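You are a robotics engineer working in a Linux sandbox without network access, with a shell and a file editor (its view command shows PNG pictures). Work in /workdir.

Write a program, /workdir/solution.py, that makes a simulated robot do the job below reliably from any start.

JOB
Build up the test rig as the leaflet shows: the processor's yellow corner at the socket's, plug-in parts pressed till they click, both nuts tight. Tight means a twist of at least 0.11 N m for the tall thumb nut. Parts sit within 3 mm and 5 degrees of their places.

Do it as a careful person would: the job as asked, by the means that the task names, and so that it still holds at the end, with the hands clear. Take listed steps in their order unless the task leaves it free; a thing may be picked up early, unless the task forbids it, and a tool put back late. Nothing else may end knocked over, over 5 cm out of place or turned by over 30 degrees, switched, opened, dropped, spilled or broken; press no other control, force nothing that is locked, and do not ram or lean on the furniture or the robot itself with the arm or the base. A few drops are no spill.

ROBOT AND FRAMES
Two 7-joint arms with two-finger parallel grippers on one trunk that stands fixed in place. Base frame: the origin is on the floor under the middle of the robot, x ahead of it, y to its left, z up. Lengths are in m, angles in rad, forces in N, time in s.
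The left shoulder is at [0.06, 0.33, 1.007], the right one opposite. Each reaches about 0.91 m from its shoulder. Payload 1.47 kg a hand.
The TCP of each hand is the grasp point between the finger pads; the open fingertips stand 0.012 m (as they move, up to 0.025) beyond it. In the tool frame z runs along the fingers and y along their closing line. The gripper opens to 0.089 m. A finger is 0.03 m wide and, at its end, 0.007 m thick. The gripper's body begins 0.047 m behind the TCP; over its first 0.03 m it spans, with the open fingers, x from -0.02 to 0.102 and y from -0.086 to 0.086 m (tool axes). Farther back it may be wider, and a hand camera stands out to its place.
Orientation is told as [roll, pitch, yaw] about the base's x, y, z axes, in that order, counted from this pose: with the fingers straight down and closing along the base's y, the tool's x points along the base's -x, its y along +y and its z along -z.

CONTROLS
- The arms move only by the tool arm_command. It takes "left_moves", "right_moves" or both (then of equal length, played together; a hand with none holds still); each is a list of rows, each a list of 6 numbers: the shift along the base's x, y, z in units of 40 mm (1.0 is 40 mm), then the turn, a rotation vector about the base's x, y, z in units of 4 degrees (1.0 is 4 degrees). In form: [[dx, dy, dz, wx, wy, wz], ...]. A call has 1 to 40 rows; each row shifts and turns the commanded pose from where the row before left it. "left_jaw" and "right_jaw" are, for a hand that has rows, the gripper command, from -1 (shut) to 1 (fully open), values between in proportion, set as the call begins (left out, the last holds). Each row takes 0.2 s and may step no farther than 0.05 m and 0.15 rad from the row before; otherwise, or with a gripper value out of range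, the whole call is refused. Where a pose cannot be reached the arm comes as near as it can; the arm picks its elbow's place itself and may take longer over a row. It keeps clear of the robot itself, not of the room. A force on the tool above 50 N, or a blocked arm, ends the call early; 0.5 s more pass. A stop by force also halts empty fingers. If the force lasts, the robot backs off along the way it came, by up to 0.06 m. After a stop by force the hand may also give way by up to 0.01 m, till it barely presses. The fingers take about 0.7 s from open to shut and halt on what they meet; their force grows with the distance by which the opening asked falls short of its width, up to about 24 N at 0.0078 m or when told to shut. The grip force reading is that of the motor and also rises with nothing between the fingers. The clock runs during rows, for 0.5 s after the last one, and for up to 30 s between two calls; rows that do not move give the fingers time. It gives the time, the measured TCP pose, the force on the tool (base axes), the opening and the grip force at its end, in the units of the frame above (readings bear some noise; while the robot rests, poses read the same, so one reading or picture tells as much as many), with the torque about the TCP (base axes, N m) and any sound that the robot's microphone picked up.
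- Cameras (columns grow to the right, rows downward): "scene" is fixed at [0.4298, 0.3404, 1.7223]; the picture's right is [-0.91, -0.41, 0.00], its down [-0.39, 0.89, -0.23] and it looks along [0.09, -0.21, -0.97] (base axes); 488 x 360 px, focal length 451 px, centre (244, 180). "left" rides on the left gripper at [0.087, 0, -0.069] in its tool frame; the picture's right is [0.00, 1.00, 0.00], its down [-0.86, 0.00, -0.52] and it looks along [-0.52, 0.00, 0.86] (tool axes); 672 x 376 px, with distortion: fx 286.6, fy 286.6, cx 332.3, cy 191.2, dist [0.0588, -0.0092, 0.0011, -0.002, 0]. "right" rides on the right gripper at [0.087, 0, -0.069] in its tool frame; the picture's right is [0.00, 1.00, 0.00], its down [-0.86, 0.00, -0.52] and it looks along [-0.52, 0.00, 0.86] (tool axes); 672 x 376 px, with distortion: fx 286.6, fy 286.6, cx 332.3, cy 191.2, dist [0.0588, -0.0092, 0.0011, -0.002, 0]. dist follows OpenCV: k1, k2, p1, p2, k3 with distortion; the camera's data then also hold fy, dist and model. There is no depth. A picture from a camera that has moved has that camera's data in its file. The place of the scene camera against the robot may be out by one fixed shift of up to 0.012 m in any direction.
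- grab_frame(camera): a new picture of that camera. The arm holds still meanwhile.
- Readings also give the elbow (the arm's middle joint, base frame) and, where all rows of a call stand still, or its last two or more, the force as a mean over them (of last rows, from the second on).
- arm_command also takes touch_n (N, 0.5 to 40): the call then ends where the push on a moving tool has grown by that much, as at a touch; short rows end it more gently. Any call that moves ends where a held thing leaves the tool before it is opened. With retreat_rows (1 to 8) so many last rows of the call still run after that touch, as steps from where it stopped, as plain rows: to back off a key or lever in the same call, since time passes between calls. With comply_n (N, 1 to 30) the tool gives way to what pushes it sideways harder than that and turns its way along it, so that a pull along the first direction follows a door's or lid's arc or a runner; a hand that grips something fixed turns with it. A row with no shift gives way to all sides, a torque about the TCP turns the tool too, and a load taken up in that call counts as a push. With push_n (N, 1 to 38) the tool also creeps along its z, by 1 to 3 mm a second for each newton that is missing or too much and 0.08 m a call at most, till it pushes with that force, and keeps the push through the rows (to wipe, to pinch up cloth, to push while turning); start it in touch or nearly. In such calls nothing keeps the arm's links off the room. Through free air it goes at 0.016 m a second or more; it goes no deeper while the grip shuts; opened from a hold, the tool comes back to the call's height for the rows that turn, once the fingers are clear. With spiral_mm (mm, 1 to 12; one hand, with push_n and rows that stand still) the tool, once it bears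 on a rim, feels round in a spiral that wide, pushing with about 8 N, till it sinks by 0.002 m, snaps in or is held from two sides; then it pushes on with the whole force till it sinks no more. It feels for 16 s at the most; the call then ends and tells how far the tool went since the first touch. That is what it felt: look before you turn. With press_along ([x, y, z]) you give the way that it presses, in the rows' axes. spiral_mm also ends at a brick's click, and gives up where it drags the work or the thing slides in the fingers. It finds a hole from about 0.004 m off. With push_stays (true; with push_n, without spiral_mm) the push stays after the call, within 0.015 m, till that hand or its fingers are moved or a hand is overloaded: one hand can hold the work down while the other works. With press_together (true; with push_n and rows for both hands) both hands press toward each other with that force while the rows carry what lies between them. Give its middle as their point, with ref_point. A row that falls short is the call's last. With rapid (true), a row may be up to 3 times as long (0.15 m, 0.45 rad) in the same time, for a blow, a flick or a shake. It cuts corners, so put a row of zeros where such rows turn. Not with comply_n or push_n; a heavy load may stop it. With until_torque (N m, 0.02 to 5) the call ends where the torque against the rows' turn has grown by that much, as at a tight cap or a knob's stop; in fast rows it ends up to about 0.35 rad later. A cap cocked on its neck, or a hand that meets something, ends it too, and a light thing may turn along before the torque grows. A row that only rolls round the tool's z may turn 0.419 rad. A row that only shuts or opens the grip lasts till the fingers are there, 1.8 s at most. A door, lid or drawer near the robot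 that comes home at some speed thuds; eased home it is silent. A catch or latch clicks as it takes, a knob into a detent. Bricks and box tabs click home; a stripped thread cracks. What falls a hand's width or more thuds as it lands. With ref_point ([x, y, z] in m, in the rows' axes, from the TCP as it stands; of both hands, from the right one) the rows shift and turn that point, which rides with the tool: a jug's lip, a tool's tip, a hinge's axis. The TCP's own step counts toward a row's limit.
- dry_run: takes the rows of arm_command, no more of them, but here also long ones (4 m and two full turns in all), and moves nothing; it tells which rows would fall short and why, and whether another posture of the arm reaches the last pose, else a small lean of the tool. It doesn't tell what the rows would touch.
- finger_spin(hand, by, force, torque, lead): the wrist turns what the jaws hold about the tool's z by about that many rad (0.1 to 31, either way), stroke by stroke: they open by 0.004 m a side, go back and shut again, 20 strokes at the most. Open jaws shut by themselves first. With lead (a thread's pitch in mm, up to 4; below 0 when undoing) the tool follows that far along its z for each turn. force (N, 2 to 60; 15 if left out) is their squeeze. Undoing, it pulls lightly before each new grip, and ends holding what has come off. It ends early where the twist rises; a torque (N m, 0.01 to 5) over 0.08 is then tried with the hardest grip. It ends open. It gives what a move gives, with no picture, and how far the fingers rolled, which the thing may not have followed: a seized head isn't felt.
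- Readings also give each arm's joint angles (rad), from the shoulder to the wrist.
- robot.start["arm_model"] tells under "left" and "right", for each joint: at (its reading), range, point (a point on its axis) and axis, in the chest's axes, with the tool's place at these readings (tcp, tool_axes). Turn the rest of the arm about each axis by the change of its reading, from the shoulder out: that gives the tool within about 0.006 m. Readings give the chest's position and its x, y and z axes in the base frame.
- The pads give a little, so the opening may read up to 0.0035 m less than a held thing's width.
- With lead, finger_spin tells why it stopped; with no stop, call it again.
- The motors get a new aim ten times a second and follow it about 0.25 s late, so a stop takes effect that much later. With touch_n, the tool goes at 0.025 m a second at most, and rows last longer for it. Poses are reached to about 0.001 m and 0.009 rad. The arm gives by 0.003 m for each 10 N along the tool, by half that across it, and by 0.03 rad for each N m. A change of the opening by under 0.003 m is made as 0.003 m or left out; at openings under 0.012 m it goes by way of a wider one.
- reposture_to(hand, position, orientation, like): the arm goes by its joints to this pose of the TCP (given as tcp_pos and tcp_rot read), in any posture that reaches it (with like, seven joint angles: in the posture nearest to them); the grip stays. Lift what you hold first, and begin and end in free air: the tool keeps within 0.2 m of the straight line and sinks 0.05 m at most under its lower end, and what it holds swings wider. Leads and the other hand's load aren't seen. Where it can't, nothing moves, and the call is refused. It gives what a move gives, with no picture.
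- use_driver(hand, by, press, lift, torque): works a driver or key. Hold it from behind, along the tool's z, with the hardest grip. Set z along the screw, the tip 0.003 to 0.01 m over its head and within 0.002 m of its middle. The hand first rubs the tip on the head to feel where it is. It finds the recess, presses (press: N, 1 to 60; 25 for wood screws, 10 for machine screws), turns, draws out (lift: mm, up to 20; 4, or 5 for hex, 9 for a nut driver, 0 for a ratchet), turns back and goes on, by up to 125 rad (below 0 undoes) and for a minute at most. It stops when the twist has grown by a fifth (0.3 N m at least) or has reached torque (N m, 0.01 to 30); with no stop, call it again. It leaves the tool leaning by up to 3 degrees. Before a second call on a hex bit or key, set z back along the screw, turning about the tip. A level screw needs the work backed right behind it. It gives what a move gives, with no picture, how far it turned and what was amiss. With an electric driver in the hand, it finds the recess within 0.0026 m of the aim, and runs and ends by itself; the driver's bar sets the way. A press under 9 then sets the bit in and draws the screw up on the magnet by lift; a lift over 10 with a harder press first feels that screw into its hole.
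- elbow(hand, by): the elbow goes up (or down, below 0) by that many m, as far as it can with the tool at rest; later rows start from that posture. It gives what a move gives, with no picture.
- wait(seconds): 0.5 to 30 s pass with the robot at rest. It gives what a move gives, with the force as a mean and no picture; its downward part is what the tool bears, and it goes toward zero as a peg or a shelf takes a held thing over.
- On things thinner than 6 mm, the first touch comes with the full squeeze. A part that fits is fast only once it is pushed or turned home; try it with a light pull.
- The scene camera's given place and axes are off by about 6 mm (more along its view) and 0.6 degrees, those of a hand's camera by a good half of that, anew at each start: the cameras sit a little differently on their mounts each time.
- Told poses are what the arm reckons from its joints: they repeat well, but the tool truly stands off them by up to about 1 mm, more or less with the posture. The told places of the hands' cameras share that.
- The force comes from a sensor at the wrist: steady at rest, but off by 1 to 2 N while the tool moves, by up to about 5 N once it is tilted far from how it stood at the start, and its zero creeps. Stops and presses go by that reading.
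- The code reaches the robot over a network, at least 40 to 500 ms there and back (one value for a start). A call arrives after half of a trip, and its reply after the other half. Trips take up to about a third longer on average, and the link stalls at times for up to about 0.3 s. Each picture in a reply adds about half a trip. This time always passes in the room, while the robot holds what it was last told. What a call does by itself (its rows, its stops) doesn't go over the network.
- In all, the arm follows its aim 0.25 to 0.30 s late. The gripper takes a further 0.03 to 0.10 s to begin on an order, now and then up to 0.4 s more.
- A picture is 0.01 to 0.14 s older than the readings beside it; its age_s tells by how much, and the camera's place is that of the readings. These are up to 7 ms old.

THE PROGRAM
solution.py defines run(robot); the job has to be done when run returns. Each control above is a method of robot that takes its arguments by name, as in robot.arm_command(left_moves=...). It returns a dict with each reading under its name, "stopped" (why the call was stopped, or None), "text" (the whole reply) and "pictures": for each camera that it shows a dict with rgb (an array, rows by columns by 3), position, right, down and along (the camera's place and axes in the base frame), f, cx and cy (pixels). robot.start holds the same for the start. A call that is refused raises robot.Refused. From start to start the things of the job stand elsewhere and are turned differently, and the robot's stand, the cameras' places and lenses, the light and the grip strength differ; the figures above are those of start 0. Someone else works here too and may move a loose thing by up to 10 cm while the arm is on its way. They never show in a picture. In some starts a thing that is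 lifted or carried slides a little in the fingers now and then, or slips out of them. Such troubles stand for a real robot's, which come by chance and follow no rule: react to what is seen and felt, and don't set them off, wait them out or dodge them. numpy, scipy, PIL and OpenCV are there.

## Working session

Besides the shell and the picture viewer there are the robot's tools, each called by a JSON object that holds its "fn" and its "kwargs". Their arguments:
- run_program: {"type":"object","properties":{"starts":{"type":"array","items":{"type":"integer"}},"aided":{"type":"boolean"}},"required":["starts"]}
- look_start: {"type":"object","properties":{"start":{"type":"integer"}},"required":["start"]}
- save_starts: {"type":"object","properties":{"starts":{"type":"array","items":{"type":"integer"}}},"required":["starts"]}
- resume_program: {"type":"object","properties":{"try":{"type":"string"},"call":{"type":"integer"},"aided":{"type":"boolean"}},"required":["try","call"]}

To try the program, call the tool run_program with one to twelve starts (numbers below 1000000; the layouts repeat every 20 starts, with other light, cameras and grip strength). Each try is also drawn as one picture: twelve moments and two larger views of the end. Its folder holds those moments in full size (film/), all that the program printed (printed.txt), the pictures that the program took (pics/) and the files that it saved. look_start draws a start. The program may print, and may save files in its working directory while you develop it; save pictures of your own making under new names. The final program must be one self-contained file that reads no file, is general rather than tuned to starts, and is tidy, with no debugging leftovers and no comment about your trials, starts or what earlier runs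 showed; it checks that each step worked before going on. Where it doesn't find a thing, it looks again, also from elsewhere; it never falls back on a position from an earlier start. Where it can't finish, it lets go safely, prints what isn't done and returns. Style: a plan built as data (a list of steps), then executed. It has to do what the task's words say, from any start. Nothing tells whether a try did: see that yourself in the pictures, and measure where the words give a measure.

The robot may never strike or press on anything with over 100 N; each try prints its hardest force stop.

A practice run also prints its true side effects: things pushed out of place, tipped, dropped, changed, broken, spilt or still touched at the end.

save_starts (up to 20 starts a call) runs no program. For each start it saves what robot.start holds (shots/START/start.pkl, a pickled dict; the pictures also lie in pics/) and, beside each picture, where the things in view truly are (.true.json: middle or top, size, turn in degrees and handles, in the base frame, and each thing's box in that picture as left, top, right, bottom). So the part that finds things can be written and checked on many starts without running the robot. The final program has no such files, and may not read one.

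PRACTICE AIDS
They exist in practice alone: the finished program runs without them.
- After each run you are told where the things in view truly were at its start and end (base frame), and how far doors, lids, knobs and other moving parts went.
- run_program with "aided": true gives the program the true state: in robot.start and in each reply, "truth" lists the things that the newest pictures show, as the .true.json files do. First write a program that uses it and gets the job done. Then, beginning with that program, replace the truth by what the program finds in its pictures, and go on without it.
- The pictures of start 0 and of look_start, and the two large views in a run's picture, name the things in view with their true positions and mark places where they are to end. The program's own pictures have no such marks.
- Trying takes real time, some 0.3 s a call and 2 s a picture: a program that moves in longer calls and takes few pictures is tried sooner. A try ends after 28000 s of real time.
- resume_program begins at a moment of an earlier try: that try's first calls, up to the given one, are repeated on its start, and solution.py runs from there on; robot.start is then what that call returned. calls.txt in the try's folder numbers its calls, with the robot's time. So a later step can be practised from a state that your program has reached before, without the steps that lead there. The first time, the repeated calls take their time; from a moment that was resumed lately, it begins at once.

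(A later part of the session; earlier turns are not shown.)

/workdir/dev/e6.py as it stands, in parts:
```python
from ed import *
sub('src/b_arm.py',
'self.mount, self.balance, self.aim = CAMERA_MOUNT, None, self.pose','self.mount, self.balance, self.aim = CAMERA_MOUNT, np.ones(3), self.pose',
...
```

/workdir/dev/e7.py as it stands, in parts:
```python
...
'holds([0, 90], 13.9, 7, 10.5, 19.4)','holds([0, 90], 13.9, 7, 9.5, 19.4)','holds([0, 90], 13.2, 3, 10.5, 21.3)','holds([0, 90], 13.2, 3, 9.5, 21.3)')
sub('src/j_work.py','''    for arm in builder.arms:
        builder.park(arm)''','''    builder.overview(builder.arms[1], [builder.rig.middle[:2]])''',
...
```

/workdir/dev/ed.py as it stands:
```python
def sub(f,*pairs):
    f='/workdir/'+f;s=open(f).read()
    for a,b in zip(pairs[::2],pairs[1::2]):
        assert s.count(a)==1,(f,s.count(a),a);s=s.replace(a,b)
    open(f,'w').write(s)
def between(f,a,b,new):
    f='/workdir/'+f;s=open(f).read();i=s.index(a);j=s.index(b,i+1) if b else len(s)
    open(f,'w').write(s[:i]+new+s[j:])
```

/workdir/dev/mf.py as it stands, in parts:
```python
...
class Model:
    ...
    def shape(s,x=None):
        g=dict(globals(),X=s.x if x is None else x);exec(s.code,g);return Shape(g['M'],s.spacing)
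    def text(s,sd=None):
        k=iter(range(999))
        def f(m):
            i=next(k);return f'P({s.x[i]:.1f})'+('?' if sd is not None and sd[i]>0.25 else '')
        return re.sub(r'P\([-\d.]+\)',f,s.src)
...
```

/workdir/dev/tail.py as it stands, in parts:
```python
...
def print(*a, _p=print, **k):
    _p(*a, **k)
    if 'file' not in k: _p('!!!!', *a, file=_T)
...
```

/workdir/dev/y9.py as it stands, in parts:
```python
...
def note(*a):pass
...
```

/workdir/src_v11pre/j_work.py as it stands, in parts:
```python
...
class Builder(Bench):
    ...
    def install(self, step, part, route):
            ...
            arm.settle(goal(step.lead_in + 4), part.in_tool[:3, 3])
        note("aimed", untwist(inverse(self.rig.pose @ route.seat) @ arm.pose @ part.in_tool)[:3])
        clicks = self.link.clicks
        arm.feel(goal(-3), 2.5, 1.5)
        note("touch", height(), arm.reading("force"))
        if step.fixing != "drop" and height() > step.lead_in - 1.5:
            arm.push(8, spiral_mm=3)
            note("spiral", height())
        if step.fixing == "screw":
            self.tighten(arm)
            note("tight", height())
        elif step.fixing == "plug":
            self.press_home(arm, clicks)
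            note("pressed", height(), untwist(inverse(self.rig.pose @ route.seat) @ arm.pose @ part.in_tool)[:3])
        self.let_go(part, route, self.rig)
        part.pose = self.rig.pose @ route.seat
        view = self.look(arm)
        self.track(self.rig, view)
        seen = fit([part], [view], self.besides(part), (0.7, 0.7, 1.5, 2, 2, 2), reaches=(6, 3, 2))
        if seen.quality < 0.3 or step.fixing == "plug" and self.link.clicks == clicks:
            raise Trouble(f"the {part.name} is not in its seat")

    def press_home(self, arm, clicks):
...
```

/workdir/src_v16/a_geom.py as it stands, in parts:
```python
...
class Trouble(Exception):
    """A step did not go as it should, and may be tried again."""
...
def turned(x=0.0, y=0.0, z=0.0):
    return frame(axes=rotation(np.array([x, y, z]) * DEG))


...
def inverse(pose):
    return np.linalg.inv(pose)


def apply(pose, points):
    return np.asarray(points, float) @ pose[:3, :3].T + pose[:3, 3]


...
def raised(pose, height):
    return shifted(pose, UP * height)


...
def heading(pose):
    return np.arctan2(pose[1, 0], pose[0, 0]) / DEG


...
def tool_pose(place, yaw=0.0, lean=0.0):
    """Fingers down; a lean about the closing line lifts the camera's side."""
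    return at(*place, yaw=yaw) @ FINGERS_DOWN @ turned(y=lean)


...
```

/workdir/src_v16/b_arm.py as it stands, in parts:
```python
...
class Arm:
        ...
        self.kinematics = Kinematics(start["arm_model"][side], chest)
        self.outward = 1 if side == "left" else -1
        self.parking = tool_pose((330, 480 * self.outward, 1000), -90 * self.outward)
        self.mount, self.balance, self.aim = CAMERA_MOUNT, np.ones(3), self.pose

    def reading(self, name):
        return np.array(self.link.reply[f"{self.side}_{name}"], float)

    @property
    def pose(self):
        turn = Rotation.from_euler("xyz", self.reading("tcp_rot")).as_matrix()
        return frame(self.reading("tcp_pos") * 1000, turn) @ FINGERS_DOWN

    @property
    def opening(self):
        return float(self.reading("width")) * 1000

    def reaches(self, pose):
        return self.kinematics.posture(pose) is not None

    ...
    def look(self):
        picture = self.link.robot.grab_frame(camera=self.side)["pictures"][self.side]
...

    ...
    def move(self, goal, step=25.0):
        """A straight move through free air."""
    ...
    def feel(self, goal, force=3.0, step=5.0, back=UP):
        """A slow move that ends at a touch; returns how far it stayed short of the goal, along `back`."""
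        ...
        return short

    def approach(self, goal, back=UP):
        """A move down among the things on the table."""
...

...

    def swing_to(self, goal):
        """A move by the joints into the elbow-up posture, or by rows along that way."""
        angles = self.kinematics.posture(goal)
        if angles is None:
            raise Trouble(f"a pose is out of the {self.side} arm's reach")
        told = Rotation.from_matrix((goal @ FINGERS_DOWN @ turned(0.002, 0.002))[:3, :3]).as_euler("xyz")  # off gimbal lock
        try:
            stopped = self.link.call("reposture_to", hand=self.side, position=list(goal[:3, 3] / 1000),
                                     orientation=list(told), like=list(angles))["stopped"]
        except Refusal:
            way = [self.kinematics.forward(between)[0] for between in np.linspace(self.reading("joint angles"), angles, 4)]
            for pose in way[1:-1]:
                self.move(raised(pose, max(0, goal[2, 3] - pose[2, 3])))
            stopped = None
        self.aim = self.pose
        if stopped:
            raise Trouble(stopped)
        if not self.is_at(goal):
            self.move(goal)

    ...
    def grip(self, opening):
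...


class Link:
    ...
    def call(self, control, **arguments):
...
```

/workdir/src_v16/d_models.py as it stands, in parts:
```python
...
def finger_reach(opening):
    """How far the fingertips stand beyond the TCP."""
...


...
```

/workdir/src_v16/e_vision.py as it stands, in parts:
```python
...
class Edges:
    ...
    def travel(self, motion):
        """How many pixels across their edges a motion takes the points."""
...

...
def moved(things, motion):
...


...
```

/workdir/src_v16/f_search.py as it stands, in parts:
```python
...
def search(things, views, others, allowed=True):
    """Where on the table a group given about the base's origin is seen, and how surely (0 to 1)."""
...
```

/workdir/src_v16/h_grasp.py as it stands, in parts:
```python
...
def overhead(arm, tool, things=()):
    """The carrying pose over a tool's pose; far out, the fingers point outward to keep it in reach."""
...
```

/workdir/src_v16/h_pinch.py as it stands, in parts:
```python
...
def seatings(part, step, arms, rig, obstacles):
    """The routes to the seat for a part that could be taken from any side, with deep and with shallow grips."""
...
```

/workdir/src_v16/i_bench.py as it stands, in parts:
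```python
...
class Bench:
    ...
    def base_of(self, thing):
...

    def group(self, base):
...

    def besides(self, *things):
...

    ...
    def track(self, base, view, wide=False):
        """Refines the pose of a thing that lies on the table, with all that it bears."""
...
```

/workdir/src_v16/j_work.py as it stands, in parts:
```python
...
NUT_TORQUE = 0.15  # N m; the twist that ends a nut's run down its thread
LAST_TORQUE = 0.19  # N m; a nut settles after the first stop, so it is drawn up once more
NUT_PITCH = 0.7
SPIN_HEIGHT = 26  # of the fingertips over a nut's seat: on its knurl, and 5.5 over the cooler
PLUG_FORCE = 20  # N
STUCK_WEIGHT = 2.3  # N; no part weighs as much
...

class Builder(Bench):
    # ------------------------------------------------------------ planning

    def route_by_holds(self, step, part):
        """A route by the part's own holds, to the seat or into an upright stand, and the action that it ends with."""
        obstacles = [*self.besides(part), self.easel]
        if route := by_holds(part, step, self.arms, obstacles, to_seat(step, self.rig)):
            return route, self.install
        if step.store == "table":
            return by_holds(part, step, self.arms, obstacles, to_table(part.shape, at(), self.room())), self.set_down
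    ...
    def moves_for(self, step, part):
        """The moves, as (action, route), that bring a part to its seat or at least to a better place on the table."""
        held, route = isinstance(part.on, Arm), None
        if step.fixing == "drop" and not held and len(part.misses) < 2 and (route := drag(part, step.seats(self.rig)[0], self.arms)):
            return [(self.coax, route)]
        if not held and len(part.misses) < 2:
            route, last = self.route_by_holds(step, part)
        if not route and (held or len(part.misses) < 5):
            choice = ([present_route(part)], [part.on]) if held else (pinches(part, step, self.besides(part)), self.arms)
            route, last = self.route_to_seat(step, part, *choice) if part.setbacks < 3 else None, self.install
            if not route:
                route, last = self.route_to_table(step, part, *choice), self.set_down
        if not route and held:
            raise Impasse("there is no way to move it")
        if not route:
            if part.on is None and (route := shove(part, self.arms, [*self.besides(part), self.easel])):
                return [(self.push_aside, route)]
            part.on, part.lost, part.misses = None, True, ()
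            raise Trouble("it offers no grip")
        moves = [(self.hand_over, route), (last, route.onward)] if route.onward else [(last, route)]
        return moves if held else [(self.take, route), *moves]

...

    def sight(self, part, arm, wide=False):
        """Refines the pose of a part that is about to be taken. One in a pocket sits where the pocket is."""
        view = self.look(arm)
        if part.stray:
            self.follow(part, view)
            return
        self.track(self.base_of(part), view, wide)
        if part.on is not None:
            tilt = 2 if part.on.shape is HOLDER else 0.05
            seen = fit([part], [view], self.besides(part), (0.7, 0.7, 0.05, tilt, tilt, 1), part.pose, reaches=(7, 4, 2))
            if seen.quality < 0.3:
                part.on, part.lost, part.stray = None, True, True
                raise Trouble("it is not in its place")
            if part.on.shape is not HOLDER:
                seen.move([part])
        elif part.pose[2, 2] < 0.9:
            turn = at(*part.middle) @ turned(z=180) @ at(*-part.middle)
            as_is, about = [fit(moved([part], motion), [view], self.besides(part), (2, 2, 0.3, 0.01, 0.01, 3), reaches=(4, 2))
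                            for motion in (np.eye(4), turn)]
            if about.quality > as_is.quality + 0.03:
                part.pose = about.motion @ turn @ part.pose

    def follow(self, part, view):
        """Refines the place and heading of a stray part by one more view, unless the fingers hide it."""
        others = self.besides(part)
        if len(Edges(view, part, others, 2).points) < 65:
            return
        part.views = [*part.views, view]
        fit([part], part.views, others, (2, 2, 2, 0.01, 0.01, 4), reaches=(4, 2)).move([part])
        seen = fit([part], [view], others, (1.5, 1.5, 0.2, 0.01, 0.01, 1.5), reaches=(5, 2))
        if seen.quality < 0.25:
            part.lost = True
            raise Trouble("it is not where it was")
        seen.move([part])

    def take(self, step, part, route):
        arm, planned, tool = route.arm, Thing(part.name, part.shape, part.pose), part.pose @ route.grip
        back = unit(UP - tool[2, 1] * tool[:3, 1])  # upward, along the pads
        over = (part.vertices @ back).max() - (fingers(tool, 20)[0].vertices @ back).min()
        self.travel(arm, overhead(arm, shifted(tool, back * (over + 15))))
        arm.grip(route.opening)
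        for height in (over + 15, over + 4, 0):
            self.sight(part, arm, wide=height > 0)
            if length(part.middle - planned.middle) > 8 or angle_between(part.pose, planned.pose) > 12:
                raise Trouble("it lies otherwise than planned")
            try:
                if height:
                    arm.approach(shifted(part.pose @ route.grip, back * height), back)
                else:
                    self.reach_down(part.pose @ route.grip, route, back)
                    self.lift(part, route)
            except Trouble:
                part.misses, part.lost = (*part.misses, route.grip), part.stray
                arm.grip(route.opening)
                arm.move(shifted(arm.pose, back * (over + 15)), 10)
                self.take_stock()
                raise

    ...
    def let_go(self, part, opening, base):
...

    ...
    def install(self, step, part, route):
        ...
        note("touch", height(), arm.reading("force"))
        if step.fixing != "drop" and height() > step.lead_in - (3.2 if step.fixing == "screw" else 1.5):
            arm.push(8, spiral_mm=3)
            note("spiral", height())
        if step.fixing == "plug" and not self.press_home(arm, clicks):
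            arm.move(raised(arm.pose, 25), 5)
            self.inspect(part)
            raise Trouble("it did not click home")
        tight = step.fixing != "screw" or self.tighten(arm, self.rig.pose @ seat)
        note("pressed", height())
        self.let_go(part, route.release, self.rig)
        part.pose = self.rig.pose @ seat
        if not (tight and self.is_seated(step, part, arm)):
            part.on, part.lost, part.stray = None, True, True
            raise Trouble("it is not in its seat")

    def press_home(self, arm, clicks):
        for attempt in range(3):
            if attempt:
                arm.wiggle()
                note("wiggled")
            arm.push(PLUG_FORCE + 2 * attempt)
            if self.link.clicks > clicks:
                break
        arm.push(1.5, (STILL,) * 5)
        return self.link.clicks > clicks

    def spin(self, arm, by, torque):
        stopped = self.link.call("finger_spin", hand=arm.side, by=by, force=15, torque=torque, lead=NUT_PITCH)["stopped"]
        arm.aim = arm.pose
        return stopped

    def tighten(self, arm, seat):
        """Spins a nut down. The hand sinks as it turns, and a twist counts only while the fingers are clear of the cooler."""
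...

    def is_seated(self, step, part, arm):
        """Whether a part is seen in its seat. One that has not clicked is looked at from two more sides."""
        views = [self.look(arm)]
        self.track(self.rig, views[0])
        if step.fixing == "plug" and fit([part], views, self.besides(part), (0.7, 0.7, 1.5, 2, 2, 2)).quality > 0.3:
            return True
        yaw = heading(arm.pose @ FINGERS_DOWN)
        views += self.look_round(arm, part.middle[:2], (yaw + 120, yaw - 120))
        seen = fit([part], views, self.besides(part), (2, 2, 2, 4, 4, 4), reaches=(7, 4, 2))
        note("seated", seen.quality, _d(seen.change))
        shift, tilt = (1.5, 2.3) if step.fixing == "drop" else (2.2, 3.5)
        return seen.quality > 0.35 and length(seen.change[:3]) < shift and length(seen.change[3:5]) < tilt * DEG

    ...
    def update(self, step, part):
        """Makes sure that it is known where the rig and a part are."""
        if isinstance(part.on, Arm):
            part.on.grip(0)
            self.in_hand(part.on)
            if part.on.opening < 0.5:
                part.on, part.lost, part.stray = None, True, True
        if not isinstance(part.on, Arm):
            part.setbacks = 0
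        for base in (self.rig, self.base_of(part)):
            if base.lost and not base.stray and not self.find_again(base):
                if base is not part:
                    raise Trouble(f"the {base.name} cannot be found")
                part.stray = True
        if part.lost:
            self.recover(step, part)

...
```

View /workdir/v/o.png

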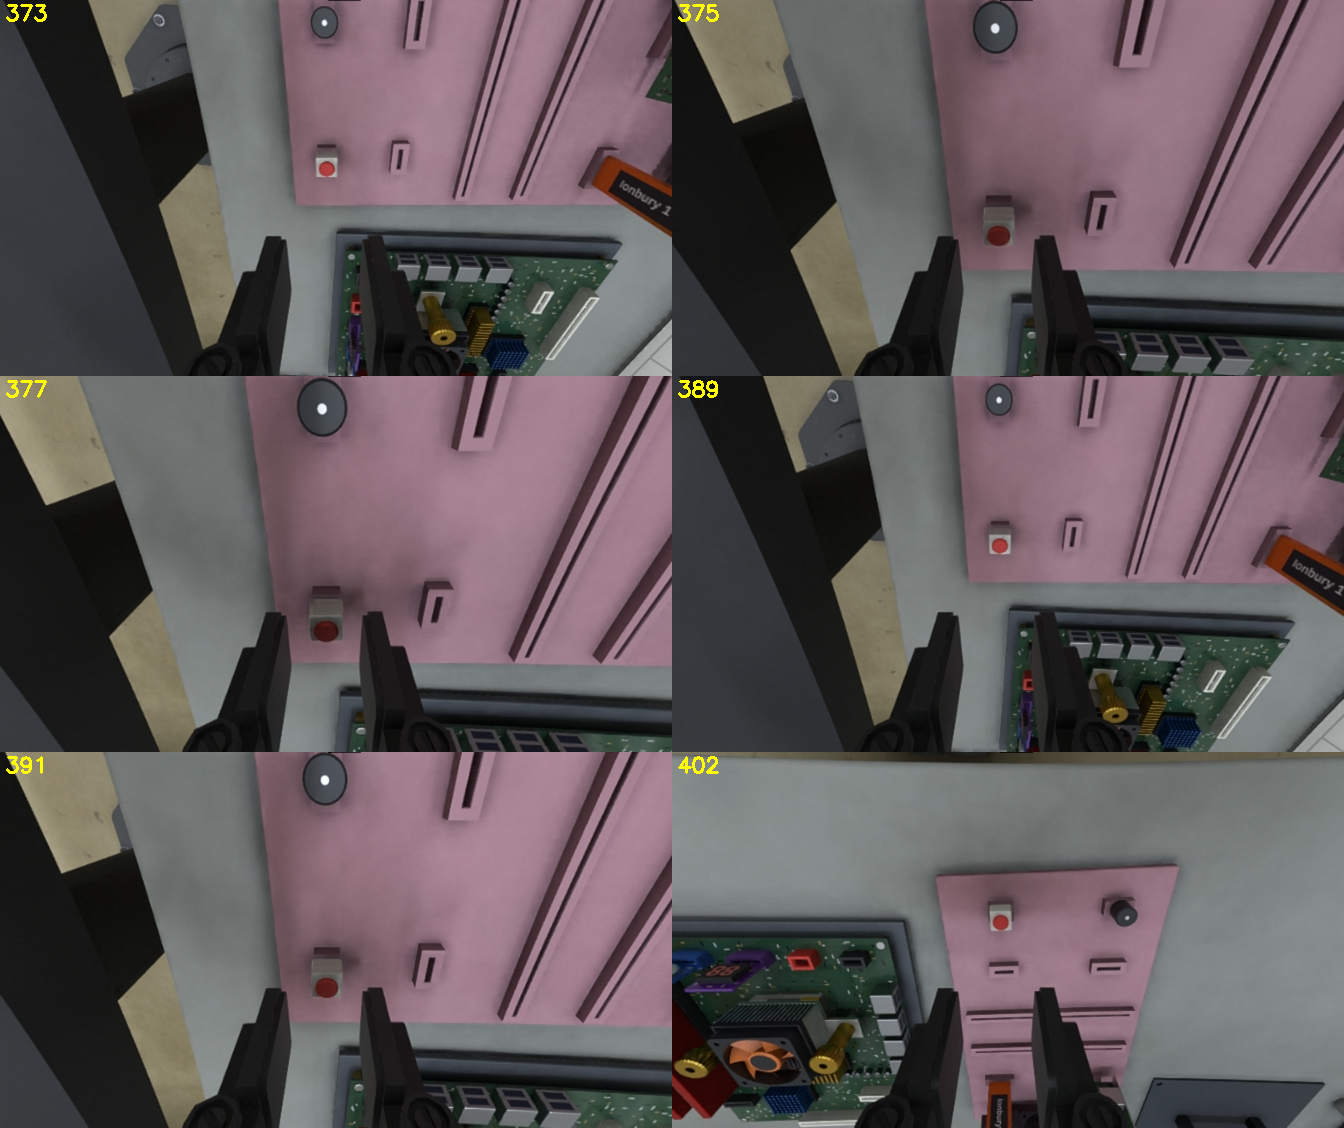

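```bash
cd /workdir; cat > /tmp/e.py <<'E'
import sys; sys.path.insert(0,'dev')
from ed import *
J='src/j_work.py'
between(J,'    def sight(self','    def follow(','''    def sight(self, part, arm, wide=False):
        """Refines the pose of a part that is about to be taken, and tells whether it was seen.

        One in a pocket sits where the pocket is.
        """
        view = self.look(arm)
        if part.stray:
            self.follow(part, view)
            return True
        self.track(self.base_of(part), view, wide)
        if part.on is not None:
            tilt = 2 if part.on.shape is HOLDER else 0.05
            seen = fit([part], [view], self.besides(part), (0.7, 0.7, 0.05, tilt, tilt, 1), part.pose, reaches=(7, 4, 2))
            if seen.quality < 0.3:
                return False
            if part.on.shape is not HOLDER:
                seen.move([part])
        elif part.pose[2, 2] < 0.9:
            turn = at(*part.middle) @ turned(z=180) @ at(*-part.middle)
            as_is, about = [fit(moved([part], motion), [view], self.besides(part), (2, 2, 0.3, 0.01, 0.01, 3), reaches=(4, 2))
                            for motion in (np.eye(4), turn)]
            if about.quality > as_is.quality + 0.03:
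                part.pose = about.motion @ turn @ part.pose
        return True

''')
sub(J,'''        arm.grip(route.opening)
        for height in (over + 15, over + 4, 0):
            self.sight(part, arm, wide=height > 0)
''','''        arm.grip(route.opening)
        seen = False
        for height in (over + 15, over + 4, 0):
            seen |= self.sight(part, arm, wide=height > 0)
            if not (seen or height):
                part.lose()
                raise Trouble("it is not in its place")
''',
'''            if part.on.opening < 0.5:
                part.on, part.lost, part.stray = None, True, True
''','''            if part.on.opening < 0.5:
                part.lose()
''',
'''        if not held and len(part.misses) < 2:
            route, last = self.route_by_holds(step, part)
''','''        if step.fixing == "screw" and not held and is_on_stud(part, step, self.rig):
            routes = seatings(part, step, self.arms, self.rig, [*self.besides(part), self.easel])
            if routes:
                return [(self.return_to_nut, min(routes, key=cost_of))]
        if not held and len(part.misses) < 2:
            route, last = self.route_by_holds(step, part)
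''',
'''class Builder(Bench):
''','''def is_on_stud(nut, step, rig):
    x, y, z = apply(inverse(rig.pose @ step.seat), nut.pose[:3, 3])
    return np.hypot(x, y) < 2.5 and abs(z) < step.lead_in - 1 and nut.pose[2, 2] > 0.97


def spinning_pose(arm, seat):
    """The pose in which the open fingers stand upright round the knurl of a nut."""
    return tool_pose(apply(seat, (0, 0, SPIN_HEIGHT + finger_reach(SPIN_OPENING))), heading(arm.pose @ FINGERS_DOWN))


class Builder(Bench):
''',
'''PLUG_FORCE = 20''','''SPIN_OPENING = 26
PLUG_FORCE = 20''')
between(J,'        tight = step.fixing != "screw" or','    def press_home(','''        if step.fixing == "screw":
            self.tighten(step, part, arm)
        else:
            note("pressed", height())
            self.let_go(part, route.release, self.rig)
        self.check_seat(step, part, arm, seat)

    def check_seat(self, step, part, arm, seat):
        part.on, part.pose, part.lost, part.stray = self.rig, self.rig.pose @ seat, False, False
        if not self.is_seated(step, part, arm):
            part.lose()
            raise Trouble("it is not in its seat")

''')
between(J,'    def spin(self','    def is_seated(','''    def tighten(self, step, nut, arm):
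        """Spins a nut down and lets go. The hand drifts as it turns, and a twist counts only while it is clear of the cooler."""
        seat, tight = self.rig.pose @ step.seat, False
        nut.pose = seat
        nut.lose()
        for _ in range(10):
            stopped = arm.spin(11, NUT_TORQUE, NUT_PITCH)
            sunk, empty = gap(arm.pose, spinning_pose(arm, seat))[0][2], "nothing" in stopped
            note("spun", sunk)
            tight = "torque asked" in stopped and sunk < 3
            if tight or empty and sunk > -3:
                break
            if empty:
                arm.grip(SPIN_OPENING)
            arm.feel(spinning_pose(arm, seat), 5)
        if tight:
            arm.spin(0.6, LAST_TORQUE, NUT_PITCH)
        arm.grip(SPIN_OPENING)
        arm.move(raised(arm.pose, 45), 15)
        if not tight:
            raise Trouble("it did not come tight")

    def return_to_nut(self, step, nut, route):
        """Goes on with a nut that already stands on its stud."""
        arm = route.arm
        self.travel(arm, overhead(arm, route.target @ route.grip))
        arm.grip(SPIN_OPENING)
        for height in (30, 15, 0):
            self.track(self.rig, self.look(arm), wide=height > 0)
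            arm.approach(raised(spinning_pose(arm, self.rig.pose @ step.seat), height))
        self.tighten(step, nut, arm)
        self.check_seat(step, nut, arm, step.seat)

''')
sub('src/b_arm.py','''    def swing_to(self, goal):''','''    def spin(self, by, torque, lead):
        """Turns a nut between the fingers; returns why that was stopped, or an empty text."""
        stopped = self.link.call("finger_spin", hand=self.side, by=by, force=15, torque=torque, lead=lead)["stopped"]
        self.aim = self.pose
        return stopped or ""

    def swing_to(self, goal):''')
sub('src/c_shapes.py','''    @property
    def middle(self):
        return apply(self.pose, self.shape.middle)
''','''    def lose(self):
        """Notes that a part may now be anywhere."""
        self.on, self.lost, self.stray = None, True, True

    @property
    def middle(self):
        return apply(self.pose, self.shape.middle)
''')
E
python /tmp/e.py; grep -n "None, True, True\|self.sight" src/*.py; sed -n '/def install/,/def press_home/p' src/j_work.py; cat src/f_stray.py | sed -n 1,235p
```

```text
src/c_shapes.py:80:        self.on, self.lost, self.stray = None, True, True
src/j_work.py:146:            seen |= self.sight(part, arm, wide=height > 0)
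src/j_work.py:199:        self.sight(part, arm, wide=True)
    def install(self, step, part, route):
        arm, seat = part.on, frame(step.seat[:3, 3], (inverse(self.rig.pose) @ route.target)[:3, :3])

        def goal(height):
            return self.rig.pose @ raised(seat, height) @ inverse(part.in_tool)

        def height():
            return arm.pose[2, 3] - goal(0)[2, 3]

        self.bring(part, self.rig.pose @ seat)
        for room in (25, 10):
            self.track(self.rig, self.look(arm), wide=True)
            arm.approach(goal(step.lead_in + room))
        self.track(self.rig, self.look(arm))
        if arm.feel(goal(step.lead_in + 4)) < 1.5:
            arm.settle(goal(step.lead_in + 4), part.in_tool[:3, 3])
        clicks = self.link.clicks
        arm.feel(goal(-3), 2.5, 1.5)
        note("touch", height(), arm.reading("force"))
        if step.fixing != "drop" and height() > step.lead_in - (3.2 if step.fixing == "screw" else 1.5):
            arm.push(8, spiral_mm=3)
            note("spiral", height())
        if step.fixing == "plug" and not self.press_home(arm, clicks):
            arm.move(raised(arm.pose, 25), 5)
            self.inspect(part)
            raise Trouble("it did not click home")
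        if step.fixing == "screw":
            self.tighten(step, part, arm)
        else:
            note("pressed", height())
            self.let_go(part, route.release, self.rig)
        self.check_seat(step, part, arm, seat)

    def check_seat(self, step, part, arm, seat):
        part.on, part.pose, part.lost, part.stray = self.rig, self.rig.pose @ seat, False, False
        if not self.is_seated(step, part, arm):
            part.lose()
            raise Trouble("it is not in its seat")

    def press_home(self, arm, clicks):
# ---------------------------------------------------------------- finding a part in any attitude

DIRECTIONS = Rotation.random(4000, random_state=0).apply(UP)
DIRECTIONS = cv2.kmeans(np.float32(DIRECTIONS), 110, None, (cv2.TERM_CRITERIA_MAX_ITER, 20, 0), 1, cv2.KMEANS_PP_CENTERS)[2]


def likeness(one, other, tolerances):
    """How alike two contrasts are, from 0 to 1; their three parts lie along the first axis."""
    return np.exp(sum((a - b) ** 2 * np.float32(-0.5 / tolerance ** 2) for a, b, tolerance in zip(one, other, tolerances)))


class Portraits:
    """How a shape looks from all directions: points on it and, every fourth, just beside it, with contrasts and weights."""

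    COUNT = 240

    def __init__(self, shape, chance):
        self.radius = length(shape.high - shape.low) / 2
        across = np.linspace(-1, 1, 64) * (self.radius + 6) / 220
        pixels = np.stack(np.meshgrid(across, across), -1)
        camera = View({"rgb": np.zeros((1, 1, 3)), "f": 1, "cx": 0, "cy": 0}, FINGERS_DOWN, 0, at(z=-220), 1)
        rays = np.dstack([pixels, np.ones((64, 64))])
        cell, beside = (across[1] - across[0]) * 220, np.arange(self.COUNT) % 4 == 3
        portraits = []
        for direction in DIRECTIONS:
            attitude = frame(axes=Rotation.align_vectors([UP], [direction])[0].as_matrix())
            colour, depth, owner = camera.render(pixels, [Thing("part", shape, attitude @ at(*-shape.middle))])
            away, nearest = distance_transform_edt(owner < 0, cell, return_indices=True)
            points = apply(inverse(attitude) @ camera.pose, rays * depth[tuple(nearest)][..., None]).reshape(-1, 3)
            chosen = np.where(beside, chance.choice(np.flatnonzero((away > 1.5) & (away < 3 + cell)), self.COUNT),
                              np.resize(chance.permutation(np.flatnonzero(owner == 0)), self.COUNT))
            portraits.append((points[chosen].T, contrast(colour[tuple(nearest)]).reshape(-1, 3)[chosen].T,
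                              np.where(beside, -1.5, 1) * (owner == 0).sum() * cell ** 2 / (0.75 * self.COUNT)))
        self.points, self.contrasts, self.weights = (np.array(column, np.float32) for column in zip(*portraits))

    def area(self, camera):
        """That of the outline, seen from a camera whose pose is given about the shape's middle."""
        return np.maximum(self.weights[(DIRECTIONS @ camera[:3, 3]).argmax()], 0).sum()


class Surprise:
    """What a view shows, without its distortion, and how well the things that are known explain it."""

    SIZE, FOCAL = (560, 300), 230

    def __init__(self, view, things, corner):
        self.to_camera = np.float32(inverse(view.pose))
        lens = np.array([[self.FOCAL, 0, self.SIZE[0] / 2 - 0.5], [0, self.FOCAL, self.SIZE[1] / 2 - 0.5], [0, 0, 1]])
        pixels = cv2.initUndistortRectifyMap(view.lens, view.distortion, None, lens, self.SIZE, cv2.CV_32FC2)[0]
        drawn, depth, _ = view.render(pixels, [*view.fingers, *things])
        seen, drawn = (np.moveaxis(contrast(colours), -1, 0) for colours in (view.sample(pixels), drawn))
        self.seen = seen.reshape(3, -1)
        self.explained = np.max([likeness(seen, np.roll(drawn, shift, (1, 2)), (0.2, 0.13, 0.13))
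                                 for shift in ((0, 0), (0, 1), (1, 0), (0, -1), (-1, 0))], 0).ravel()
        floor = [block(*(corner + 15 - way), *(2 * np.abs(way) + (way == 0) * 4000), (TABLE_Z - 1, TABLE_Z), HOLE) for way in np.eye(2) * 500]
        self.explained[view.render(pixels, [Thing("floor", Shape(floor, 500), at())])[2].ravel() == 0] += 0.5
        self.explained = np.minimum(self.explained, 1)
        self.depth = np.float32(np.pad((depth * view.shows(pixels))[1:-1, 1:-1], 1)).ravel()

    def pixels(self, x, y, z):
        """The flat indices of the pixels for points in the camera's frame, and which points are in sight."""
        scale = self.FOCAL / np.maximum(z, 10)
        column, row = (np.clip(way * scale + size / 2, 0, size - 1).astype(np.int32) for way, size in zip((x, y), self.SIZE))
        indices = row * self.SIZE[0] + column
        return indices, np.maximum(z, 10) < self.depth.take(indices) + 2

    def support(self, indices, contrasts):
        """How much better some contrasts explain pixels than the known things do, from -1 to 1."""
        return likeness(self.seen.take(indices, 1), contrasts, (0.3, 0.27, 0.27)) - self.explained.take(indices)

    def gain(self, portraits, places, attitudes, count):
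        """The area that a part would explain, for many places of its middle and attitudes."""
        places, attitudes = np.float32(apply(self.to_camera, places)), self.to_camera[:3, :3] @ np.float32(attitudes)
        which = (np.einsum("nk,nkj->nj", -places, attitudes) @ DIRECTIONS.T).argmax(1)
        indices, in_sight = self.pixels(*(attitudes @ portraits.points[which, :, :count] + places[..., None]).swapaxes(0, 1))
        support = self.support(indices, portraits.contrasts[which, :, :count].swapaxes(0, 1)) * in_sight
        weights = portraits.weights[which, :count]
        return (np.where(weights > 0, support, np.maximum(support, 0)) * weights).sum(1) * portraits.COUNT / count


def likely_places(portraits, surprises, round_about, corner):
    """The places over the table at which the views agree best on colours of the part that nothing else explains."""
    cells = np.stack(np.meshgrid(*[middle + np.arange(-230, 230, CELL) for middle in round_about]), -1)
    points = np.float32([np.dstack([cells, np.full(cells.shape[:2], TABLE_Z + height)]) for height in range(3, 70, 7)])
    supports = []
    for surprise in surprises:
        every = np.arange(len(surprise.depth))
        support = np.max([surprise.support(every, colour) for colour in portraits.contrasts[::4, :, 0]], 0)
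        indices, in_sight = surprise.pixels(*np.moveaxis(apply(surprise.to_camera, points), -1, 0))
        supports.append(support.take(indices) * in_sight)
    width = 0.25 * portraits.radius / CELL
    blobs = np.array([cv2.GaussianBlur(agreed, (0, 0), width) - 0.8 * cv2.GaussianBlur(agreed, (0, 0), 3 * width)
                      for agreed in np.maximum(np.mean(supports, 0) - 0.5 * np.std(supports, 0), 0)])
    blobs *= (cells > corner).all(-1) / (1 + (np.linalg.norm(cells - round_about, axis=2) / 150) ** 2)
    places = []
    for _ in range(10):
        places.append(points[np.unravel_index(blobs.argmax(), blobs.shape)])
        blobs[:, np.linalg.norm(cells - places[-1][:2], axis=2) < 0.8 * portraits.radius] = -1
    return places


def distinct(poses, count):
    """The first poses that differ from all before them."""
    chosen = []
    for pose in poses:
        if all(length(pose[:3, 3] - other[:3, 3]) > 6 or (pose[:3, :3] * other[:3, :3]).sum() < 2.8 for other in chosen):
            chosen.append(pose)
            if len(chosen) == count:
                break
    return chosen


def relief(things):
    """The height of the table and of what stands on it, in cells of 1 mm."""
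    heights = np.full(np.int32(AREA[1] - AREA[0]), TABLE_Z, np.float32)
    for corners in sorted((apply(thing.pose, prism.corners) for thing in things for prism in thing.shape.prisms),
                          key=lambda corners: corners[:, 2].max()):
        cv2.fillConvexPoly(heights, cv2.convexHull(np.int32(corners[:, 1::-1] - AREA[0, ::-1])), corners[:, 2].max())
    return heights


def headroom(ground, points):
    """How far points are over a relief."""
    cells = np.clip(points[..., :2] - AREA[0], 0, np.array(ground.shape) - 1).astype(int)
    return points[..., 2] - ground[cells[..., 0], cells[..., 1]]


@dataclass(order=True)
class Sighting:
    score: float
    quality: float
    pose: np.ndarray = field(compare=False)


class Locator:
    """Finds a part that may lie anyhow, among known things, in some views. It moves frames at the part's middle.

    `homes` are the part's poses in its pocket and its seat, which the relief of the things does not show.
    """

    TURNS = [at(), turned(x=180), turned(y=180), *[at(yaw=yaw) for yaw in (45, 90, 135, 180, 270)]]
    FACES = [at(), turned(x=180), turned(x=90), turned(x=-90), turned(y=90), turned(y=-90)]

    def __init__(self, shape, views, others, corner, homes):
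        self.shape, self.views, self.others, self.corner, self.homes = shape, views, others, corner, homes
        self.chance = np.random.default_rng(0)
        self.portraits = Portraits(shape, self.chance)
        self.surprises = [Surprise(view, others, corner) for view in views]
        self.widened, self.narrowed, self.solid = (change(relief(others), np.ones((size, size)))  # slots are not solid
                                                   for change, size in ((cv2.dilate, 5), (cv2.erode, 5), (cv2.erode, 15)))
        self.surface = np.vstack([shape.vertices - shape.middle, *self.portraits.points[:, :, :48:4].swapaxes(1, 2)])

    def gains(self, poses, count):
        return np.mean([surprise.gain(self.portraits, poses[:, :3, 3], poses[:, :3, :3], count)
                        for surprise in self.surprises], 0)

    def improve(self, poses, spreads, count=Portraits.COUNT, freedom=1, tries=20):
        """Takes the best of some random steps from each pose, again and again; returns the best pose first."""
        for spread in spreads:
            layout = (len(poses), tries, 6)
            steps = spread * self.chance.normal(size=layout) * self.chance.uniform(0.2, 1, layout) * freedom
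            steps[:, 0] = 0
            near = np.repeat(poses, tries, 0)
            near[:, :3, 3] += steps[..., :3].reshape(-1, 3) * (4 + 0.3 * self.portraits.radius)
            near[:, :3, :3] = Rotation.from_rotvec(steps[..., 3:].reshape(-1, 3)).as_matrix() @ near[:, :3, :3]
            gains = self.gains(near, count).reshape(-1, tries)
            poses = near[gains.argmax(1) + tries * np.arange(len(poses))]
        return poses[np.argsort(-gains.max(1))]

    def rest_heights(self, poses, ground):
        """How high the part's middle would be if it were lowered from each pose onto the ground."""
        points = self.surface @ poses[:, :3, :3].transpose(0, 2, 1) + poses[:, None, :3, 3]
        return poses[:, 2, 3] - headroom(ground, points).min(1)

    def toppled(self, pose, steps):
        """The pose after the part has been let tip, by some steps of 3 degrees, as long as that lowers it."""
        tips = [np.eye(3), *[rotation(3 * DEG * np.array([np.cos(way), np.sin(way), 0])) for way in np.arange(16) * np.pi / 8]]
        for _ in range(steps):
            near = np.array([frame(pose[:3, 3], tip @ pose[:3, :3]) for tip in tips])
            heights = self.rest_heights(near, self.widened)
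            pose = raised(near[heights.argmin()], heights.min() - pose[2, 3])
        return pose

    def fitted(self, pose):
        """The nearest pose that fits the edges, with how strongly edges, colours and gravity speak for it."""
        part = Thing("part", self.shape, pose @ at(*-self.shape.middle))
        seen = fit([part], self.views, self.others, (3, 3, 3, 8, 8, 8), reaches=(6, 3, 2))
        pose = seen.motion @ pose
        hovers = pose[2, 3] - self.toppled(pose, 6)[2, 3]
        dips, sinks = (self.rest_heights(pose[None], ground)[0] - pose[2, 3] for ground in (self.narrowed, self.solid))
        if any(is_close(seen.motion @ part.pose, home, 4.5, 7) for home in self.homes):
            hovers = dips = sinks = 0
        rests = np.clip(1.35 - 0.25 * max(hovers, dips), 0.3, 1) * np.clip(2 - 0.5 * sinks, 0.05, 1)
        gain = max(self.gains(pose[None], Portraits.COUNT)[0], 1)
        share = gain / np.mean([self.portraits.area(inverse(pose) @ view.pose) for view in self.views])
        score = (seen.quality - 0.4) * seen.count * gain
        sunk = sinks > max(5, 0.09 * self.portraits.radius)
        return Sighting(score * rests if score > 0 else score, 0 if sunk else seen.quality * min(1, share / 0.22), pose)

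    def resting_at(self, place, face):
        """Sightings that start from resting on one face, in the headings that suit best."""
        poses = np.array([at(*place, yaw) @ face for yaw in range(0, 360, 45)])
        for spreads in ((0.5, 0.4, 0.3), (0.2, 0.15, 0.1)):
            poses[:, 2, 3] = self.rest_heights(poses, self.narrowed)
            poses = self.improve(poses, spreads, freedom=(1, 1, 0, 0, 0, 0.7))
        return map(self.fitted, distinct(poses, round(75 / self.portraits.radius)))

    def find(self, last_pose):
        """The best sighting round about the place where the part was last."""
        last = last_pose @ at(*self.shape.middle)
        lying = [at(*place, yaw) @ face for place in likely_places(self.portraits, self.surprises, last[:2, 3], self.corner)
                 for face in self.FACES for yaw in range(0, 360, 45)]
        lying = self.improve(np.array(lying), (0.6, 0.6, 0.5, 0.4, 0.3, 0.2), 60)
        lying = self.improve(np.array(distinct(lying, 40)), np.geomspace(0.4, 0.06, 10))
        fallen = [shifted(last, (x, y, TABLE_Z + height - last[2, 3]))
                  for x in (-20, 0, 20) for y in (-20, 0, 20) for height in range(5, 75, 10)]
        fallen = self.improve(np.array(fallen), np.geomspace(0.25, 0.05, 10))
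        homes = [home @ at(*self.shape.middle) for home in self.homes]
        found = [self.fitted(pose) for pose in [last, *homes, *distinct(lying, 7), *distinct(fallen, 3)]]
        if max(found).quality > 0.35:
            found += [seen for face in self.FACES for seen in self.resting_at(max(found).pose[:3, 3], face)]
        found += [self.fitted(self.toppled(pose, 20)) for pose in distinct([seen.pose for seen in sorted(found, reverse=True)], 3)]
        return self.refine(max(found).pose @ at(*-self.shape.middle))

    def refine(self, pose):
        """The best sighting near a pose; the part is taken to be turned over only if that fits clearly better."""
        best = self.fitted(pose @ at(*self.shape.middle))
        bases = distinct([best.pose, self.toppled(best.pose, 20)], 2)
        turned_over = self.improve(np.vstack([base @ self.TURNS for base in bases])[1:], np.geomspace(0.15, 0.04, 8))
        rival = max(map(self.fitted, turned_over[:9]))
        best = rival if rival.score > best.score + 0.05 * abs(best.score) else best
        best = max(best, *[self.fitted(best.pose @ turned(*tilt)) for tilt in np.r_[np.eye(3), -np.eye(3)] * 7])
        return Sighting(best.score, best.quality, best.pose @ at(*-self.shape.middle))
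```

```bash
cd /workdir; cat > /tmp/e.py <<'E'
import sys; sys.path.insert(0,'dev')
from ed import *
J='src/j_work.py'
sub(J,'''    x, y, z = apply(inverse(rig.pose @ step.seat), nut.pose[:3, 3])
    return np.hypot(x, y) < 2.5 and''','''    x, y, z = nut.middle - apply(rig.pose @ step.seat, nut.shape.middle)
    return np.hypot(x, y) < 3 and''')
E
python /tmp/e.py; ./mkdrop.sh '[102,103,104,105]'; cat >> solution.py <<'E'
_l = Builder.lift
_ONCE = {}
def _lift(part, route):
    if part.name == ('first thumb nut', 'second thumb nut')[_ST() % 2] and _ONCE.setdefault('a', 0) == 0:
        _ONCE['a'] = 1; arm = route.arm; d = (6.5, 5.5, 7)[_ST() % 3]
        arm.move(raised(arm.pose, d)); part.pose = raised(part.pose, d); print('SHALLOW', d)
    _l(part, route)
Builder.lift = staticmethod(_lift)
def _ST(): return int(_re.search(r'start(\d+)', _os.getcwd()).group(1))
_t = Builder.tighten
def _tighten(s, step, nut, arm):
    if nut.name == ('second thumb nut', 'first thumb nut')[_ST() % 2] and _ONCE.setdefault('b', 0) == 0:
        _ONCE['b'] = 1; nut.pose = s.rig.pose @ step.seat; nut.lose()
        arm.spin((3, 11, 31)[_ST() % 3], 0.15, 0.7); arm.grip(26); arm.move(raised(arm.pose, 45), 15); raise Trouble('ABORTED')
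    _t(s, step, nut, arm)
Builder.tighten = _tighten
E
python -m py_compile solution.py
```

```text
2476 solution.py
```

{"fn": "run_program", "kwargs": {"starts": [4,21,26], "aided": true}}

```text
start 4: the program ran to its end; ended at 653 s after 185 calls; force stops 0; side effects: none; picture: runs/038_start4/film.png
truly, at the start (base frame, m): test rig middle [0.597, 0.076, 0.76], turned -89.0 degrees; test processor middle [0.505, -0.103, 0.76], turned -87.0 degrees; processor cooler middle [0.653, -0.112, 0.752], turned 114.0 degrees; memory module middle [0.63, 0.301, 0.765], turned -179.0 degrees; memory module middle [0.672, 0.302, 0.765], turned -179.0 degrees; graphics card middle [0.764, 0.304, 0.783], turned -89.0 degrees; network card middle [0.711, 0.336, 0.778], turned -89.0 degrees; flash drive middle [0.718, 0.256, 0.788], turned -89.0 degrees; round beeper middle [0.529, 0.342, 0.758], turned -89.0 degrees; start module middle [0.53, 0.262, 0.759], turned -89.0 degrees; code display middle [0.577, 0.343, 0.765], turned -89.0 degrees; clock module middle [0.579, 0.263, 0.765], turned -89.0 degrees; square heat sink middle [0.811, -0.179, 0.747], turned -59.0 degrees; long heat sink middle [0.784, 0.124, 0.746], turned -164.0 degrees; tall thumb nut middle [0.488, -0.155, 0.764], turned 93.0 degrees; tall thumb nut middle [0.528, -0.189, 0.764], turned 93.0 degrees
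truly, at the end (base frame, m): test rig middle [0.597, 0.076, 0.76], turned -89.0 degrees; processor cooler middle [0.561, 0.088, 0.779], turned 90.0 degrees; memory module middle [0.63, 0.301, 0.765], turned -179.0 degrees; memory module middle [0.672, 0.302, 0.765], turned -179.0 degrees; graphics card middle [0.764, 0.304, 0.783], turned -89.0 degrees; network card middle [0.711, 0.336, 0.778], turned -89.0 degrees; flash drive middle [0.718, 0.256, 0.788], turned -89.0 degrees; start module middle [0.53, 0.262, 0.759], turned -89.0 degrees; code display middle [0.577, 0.343, 0.765], turned -89.0 degrees; clock module middle [0.579, 0.263, 0.765], turned -89.0 degrees; square heat sink middle [0.811, -0.179, 0.747], turned -59.0 degrees; long heat sink middle [0.784, 0.124, 0.746], turned -164.0 degrees; tall thumb nut middle [0.56, 0.129, 0.787], turned -121.0 degrees; tall thumb nut middle [0.561, 0.045, 0.787], turned -164.0 degrees; cooler fan middle [0.767, -0.107, 0.746], turned 141.0 degrees; card holder middle [0.65, 0.302, 0.748], turned -89.0 degrees
SHALLOW 5.5
second thumb nut: ABORTED
cpu 73

start 21: the program ran to its end; ended at 797 s after 219 calls; force stops 0; side effects: none; picture: runs/038_start21/film.png
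truly, at the start (base frame, m): test rig middle [0.465, -0.035, 0.76], turned -90.0 degrees; test processor middle [0.31, -0.186, 0.76], turned -92.0 degrees; processor cooler middle [0.407, -0.24, 0.752], turned 102.0 degrees; memory module middle [0.433, 0.181, 0.765], turned -177.0 degrees; memory module middle [0.475, 0.183, 0.765], turned -177.0 degrees; graphics card middle [0.568, 0.187, 0.783], turned -87.0 degrees; network card middle [0.514, 0.218, 0.778], turned -87.0 degrees; flash drive middle [0.522, 0.138, 0.788], turned -87.0 degrees; round beeper middle [0.332, 0.22, 0.758], turned -87.0 degrees; start module middle [0.335, 0.14, 0.759], turned -87.0 degrees; code display middle [0.379, 0.222, 0.765], turned -87.0 degrees; clock module middle [0.383, 0.142, 0.765], turned -87.0 degrees; square heat sink middle [0.498, -0.213, 0.747], turned 92.0 degrees; long heat sink middle [0.629, -0.093, 0.746], turned 45.0 degrees; tall thumb nut middle [0.288, -0.236, 0.764], turned 88.0 degrees; tall thumb nut middle [0.324, -0.273, 0.764], turned 88.0 degrees
truly, at the end (base frame, m): test rig middle [0.464, -0.035, 0.76], turned -90.0 degrees; processor cooler middle [0.429, -0.023, 0.779], turned 90.0 degrees; memory module middle [0.433, 0.181, 0.765], turned -177.0 degrees; memory module middle [0.475, 0.183, 0.765], turned -177.0 degrees; graphics card middle [0.568, 0.187, 0.783], turned -87.0 degrees; network card middle [0.514, 0.218, 0.778], turned -87.0 degrees; flash drive middle [0.522, 0.138, 0.788], turned -87.0 degrees; round beeper middle [0.332, 0.22, 0.758], turned -87.0 degrees; start module middle [0.335, 0.14, 0.759], turned -87.0 degrees; code display middle [0.379, 0.222, 0.765], turned -87.0 degrees; clock module middle [0.383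, 0.142, 0.765], turned -87.0 degrees; square heat sink middle [0.498, -0.213, 0.747], turned 92.0 degrees; long heat sink middle [0.629, -0.093, 0.746], turned 45.0 degrees; tall thumb nut middle [0.428, 0.019, 0.787], turned 62.0 degrees; tall thumb nut middle [0.428, -0.065, 0.787], turned 65.0 degrees; cooler fan middle [0.297, 0.011, 0.746], turned -15.0 degrees
processor: it slipped out of the fingers
first thumb nut: ABORTED
SHALLOW 6.5
cpu 119

start 26: the program ran to its end; ended at 753 s after 209 calls; force stops 0; side effects: none; picture: runs/038_start26/film.png
truly, at the start (base frame, m): test rig middle [0.6, -0.083, 0.76], turned -89.0 degrees; test processor middle [0.42, -0.196, 0.76], turned -88.0 degrees; processor cooler middle [0.52, -0.292, 0.752], turned -98.0 degrees; memory module middle [0.581, 0.143, 0.765], turned 179.0 degrees; memory module middle [0.623, 0.142, 0.765], turned 179.0 degrees; graphics card middle [0.715, 0.14, 0.783], turned -91.0 degrees; network card middle [0.664, 0.174, 0.778], turned -91.0 degrees; flash drive middle [0.667, 0.094, 0.788], turned -91.0 degrees; round beeper middle [0.482, 0.188, 0.758], turned -91.0 degrees; start module middle [0.48, 0.108, 0.759], turned -91.0 degrees; code display middle [0.53, 0.187, 0.765], turned -91.0 degrees; clock module middle [0.528, 0.107, 0.765], turned -91.0 degrees; square heat sink middle [0.729, -0.315, 0.747], turned -70.0 degrees; long heat sink middle [0.732, -0.259, 0.746], turned 153.0 degrees; tall thumb nut middle [0.402, -0.248, 0.764], turned 92.0 degrees; tall thumb nut middle [0.441, -0.282, 0.764], turned 92.0 degrees
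truly, at the end (base frame, m): test rig middle [0.6, -0.083, 0.76], turned -89.0 degrees; test processor middle [0.564, -0.071, 0.765], turned -89.0 degrees; processor cooler middle [0.564, -0.07, 0.779], turned -89.0 degrees; memory module middle [0.581, 0.143, 0.765], turned 179.0 degrees; memory module middle [0.623, 0.142, 0.765], turned 179.0 degrees; graphics card middle [0.715, 0.14, 0.783], turned -91.0 degrees; network card middle [0.664, 0.174, 0.778], turned -91.0 degrees; flash drive middle [0.667, 0.094, 0.788], turned -91.0 degrees; start module middle [0.48, 0.108, 0.759], turned -91.0 degrees; clock module middle [0.528, 0.107, 0.765], turned -91.0 degrees; square heat sink middle [0.729, -0.315, 0.747], turned -70.0 degrees; long heat sink middle [0.732, -0.259, 0.746], turned 153.0 degrees; tall thumb nut middle [0.564, -0.029, 0.787], turned -69.0 degrees; tall thumb nut middle [0.565, -0.113, 0.787], turned -71.0 degrees; cooler fan middle [0.646, -0.269, 0.746], turned -59.0 degrees; processor holder middle [0.421, -0.234, 0.749], turned -88.0 degrees
processor: it slipped out of the fingers
SHALLOW 7
second thumb nut: ABORTED
cpu 98
```

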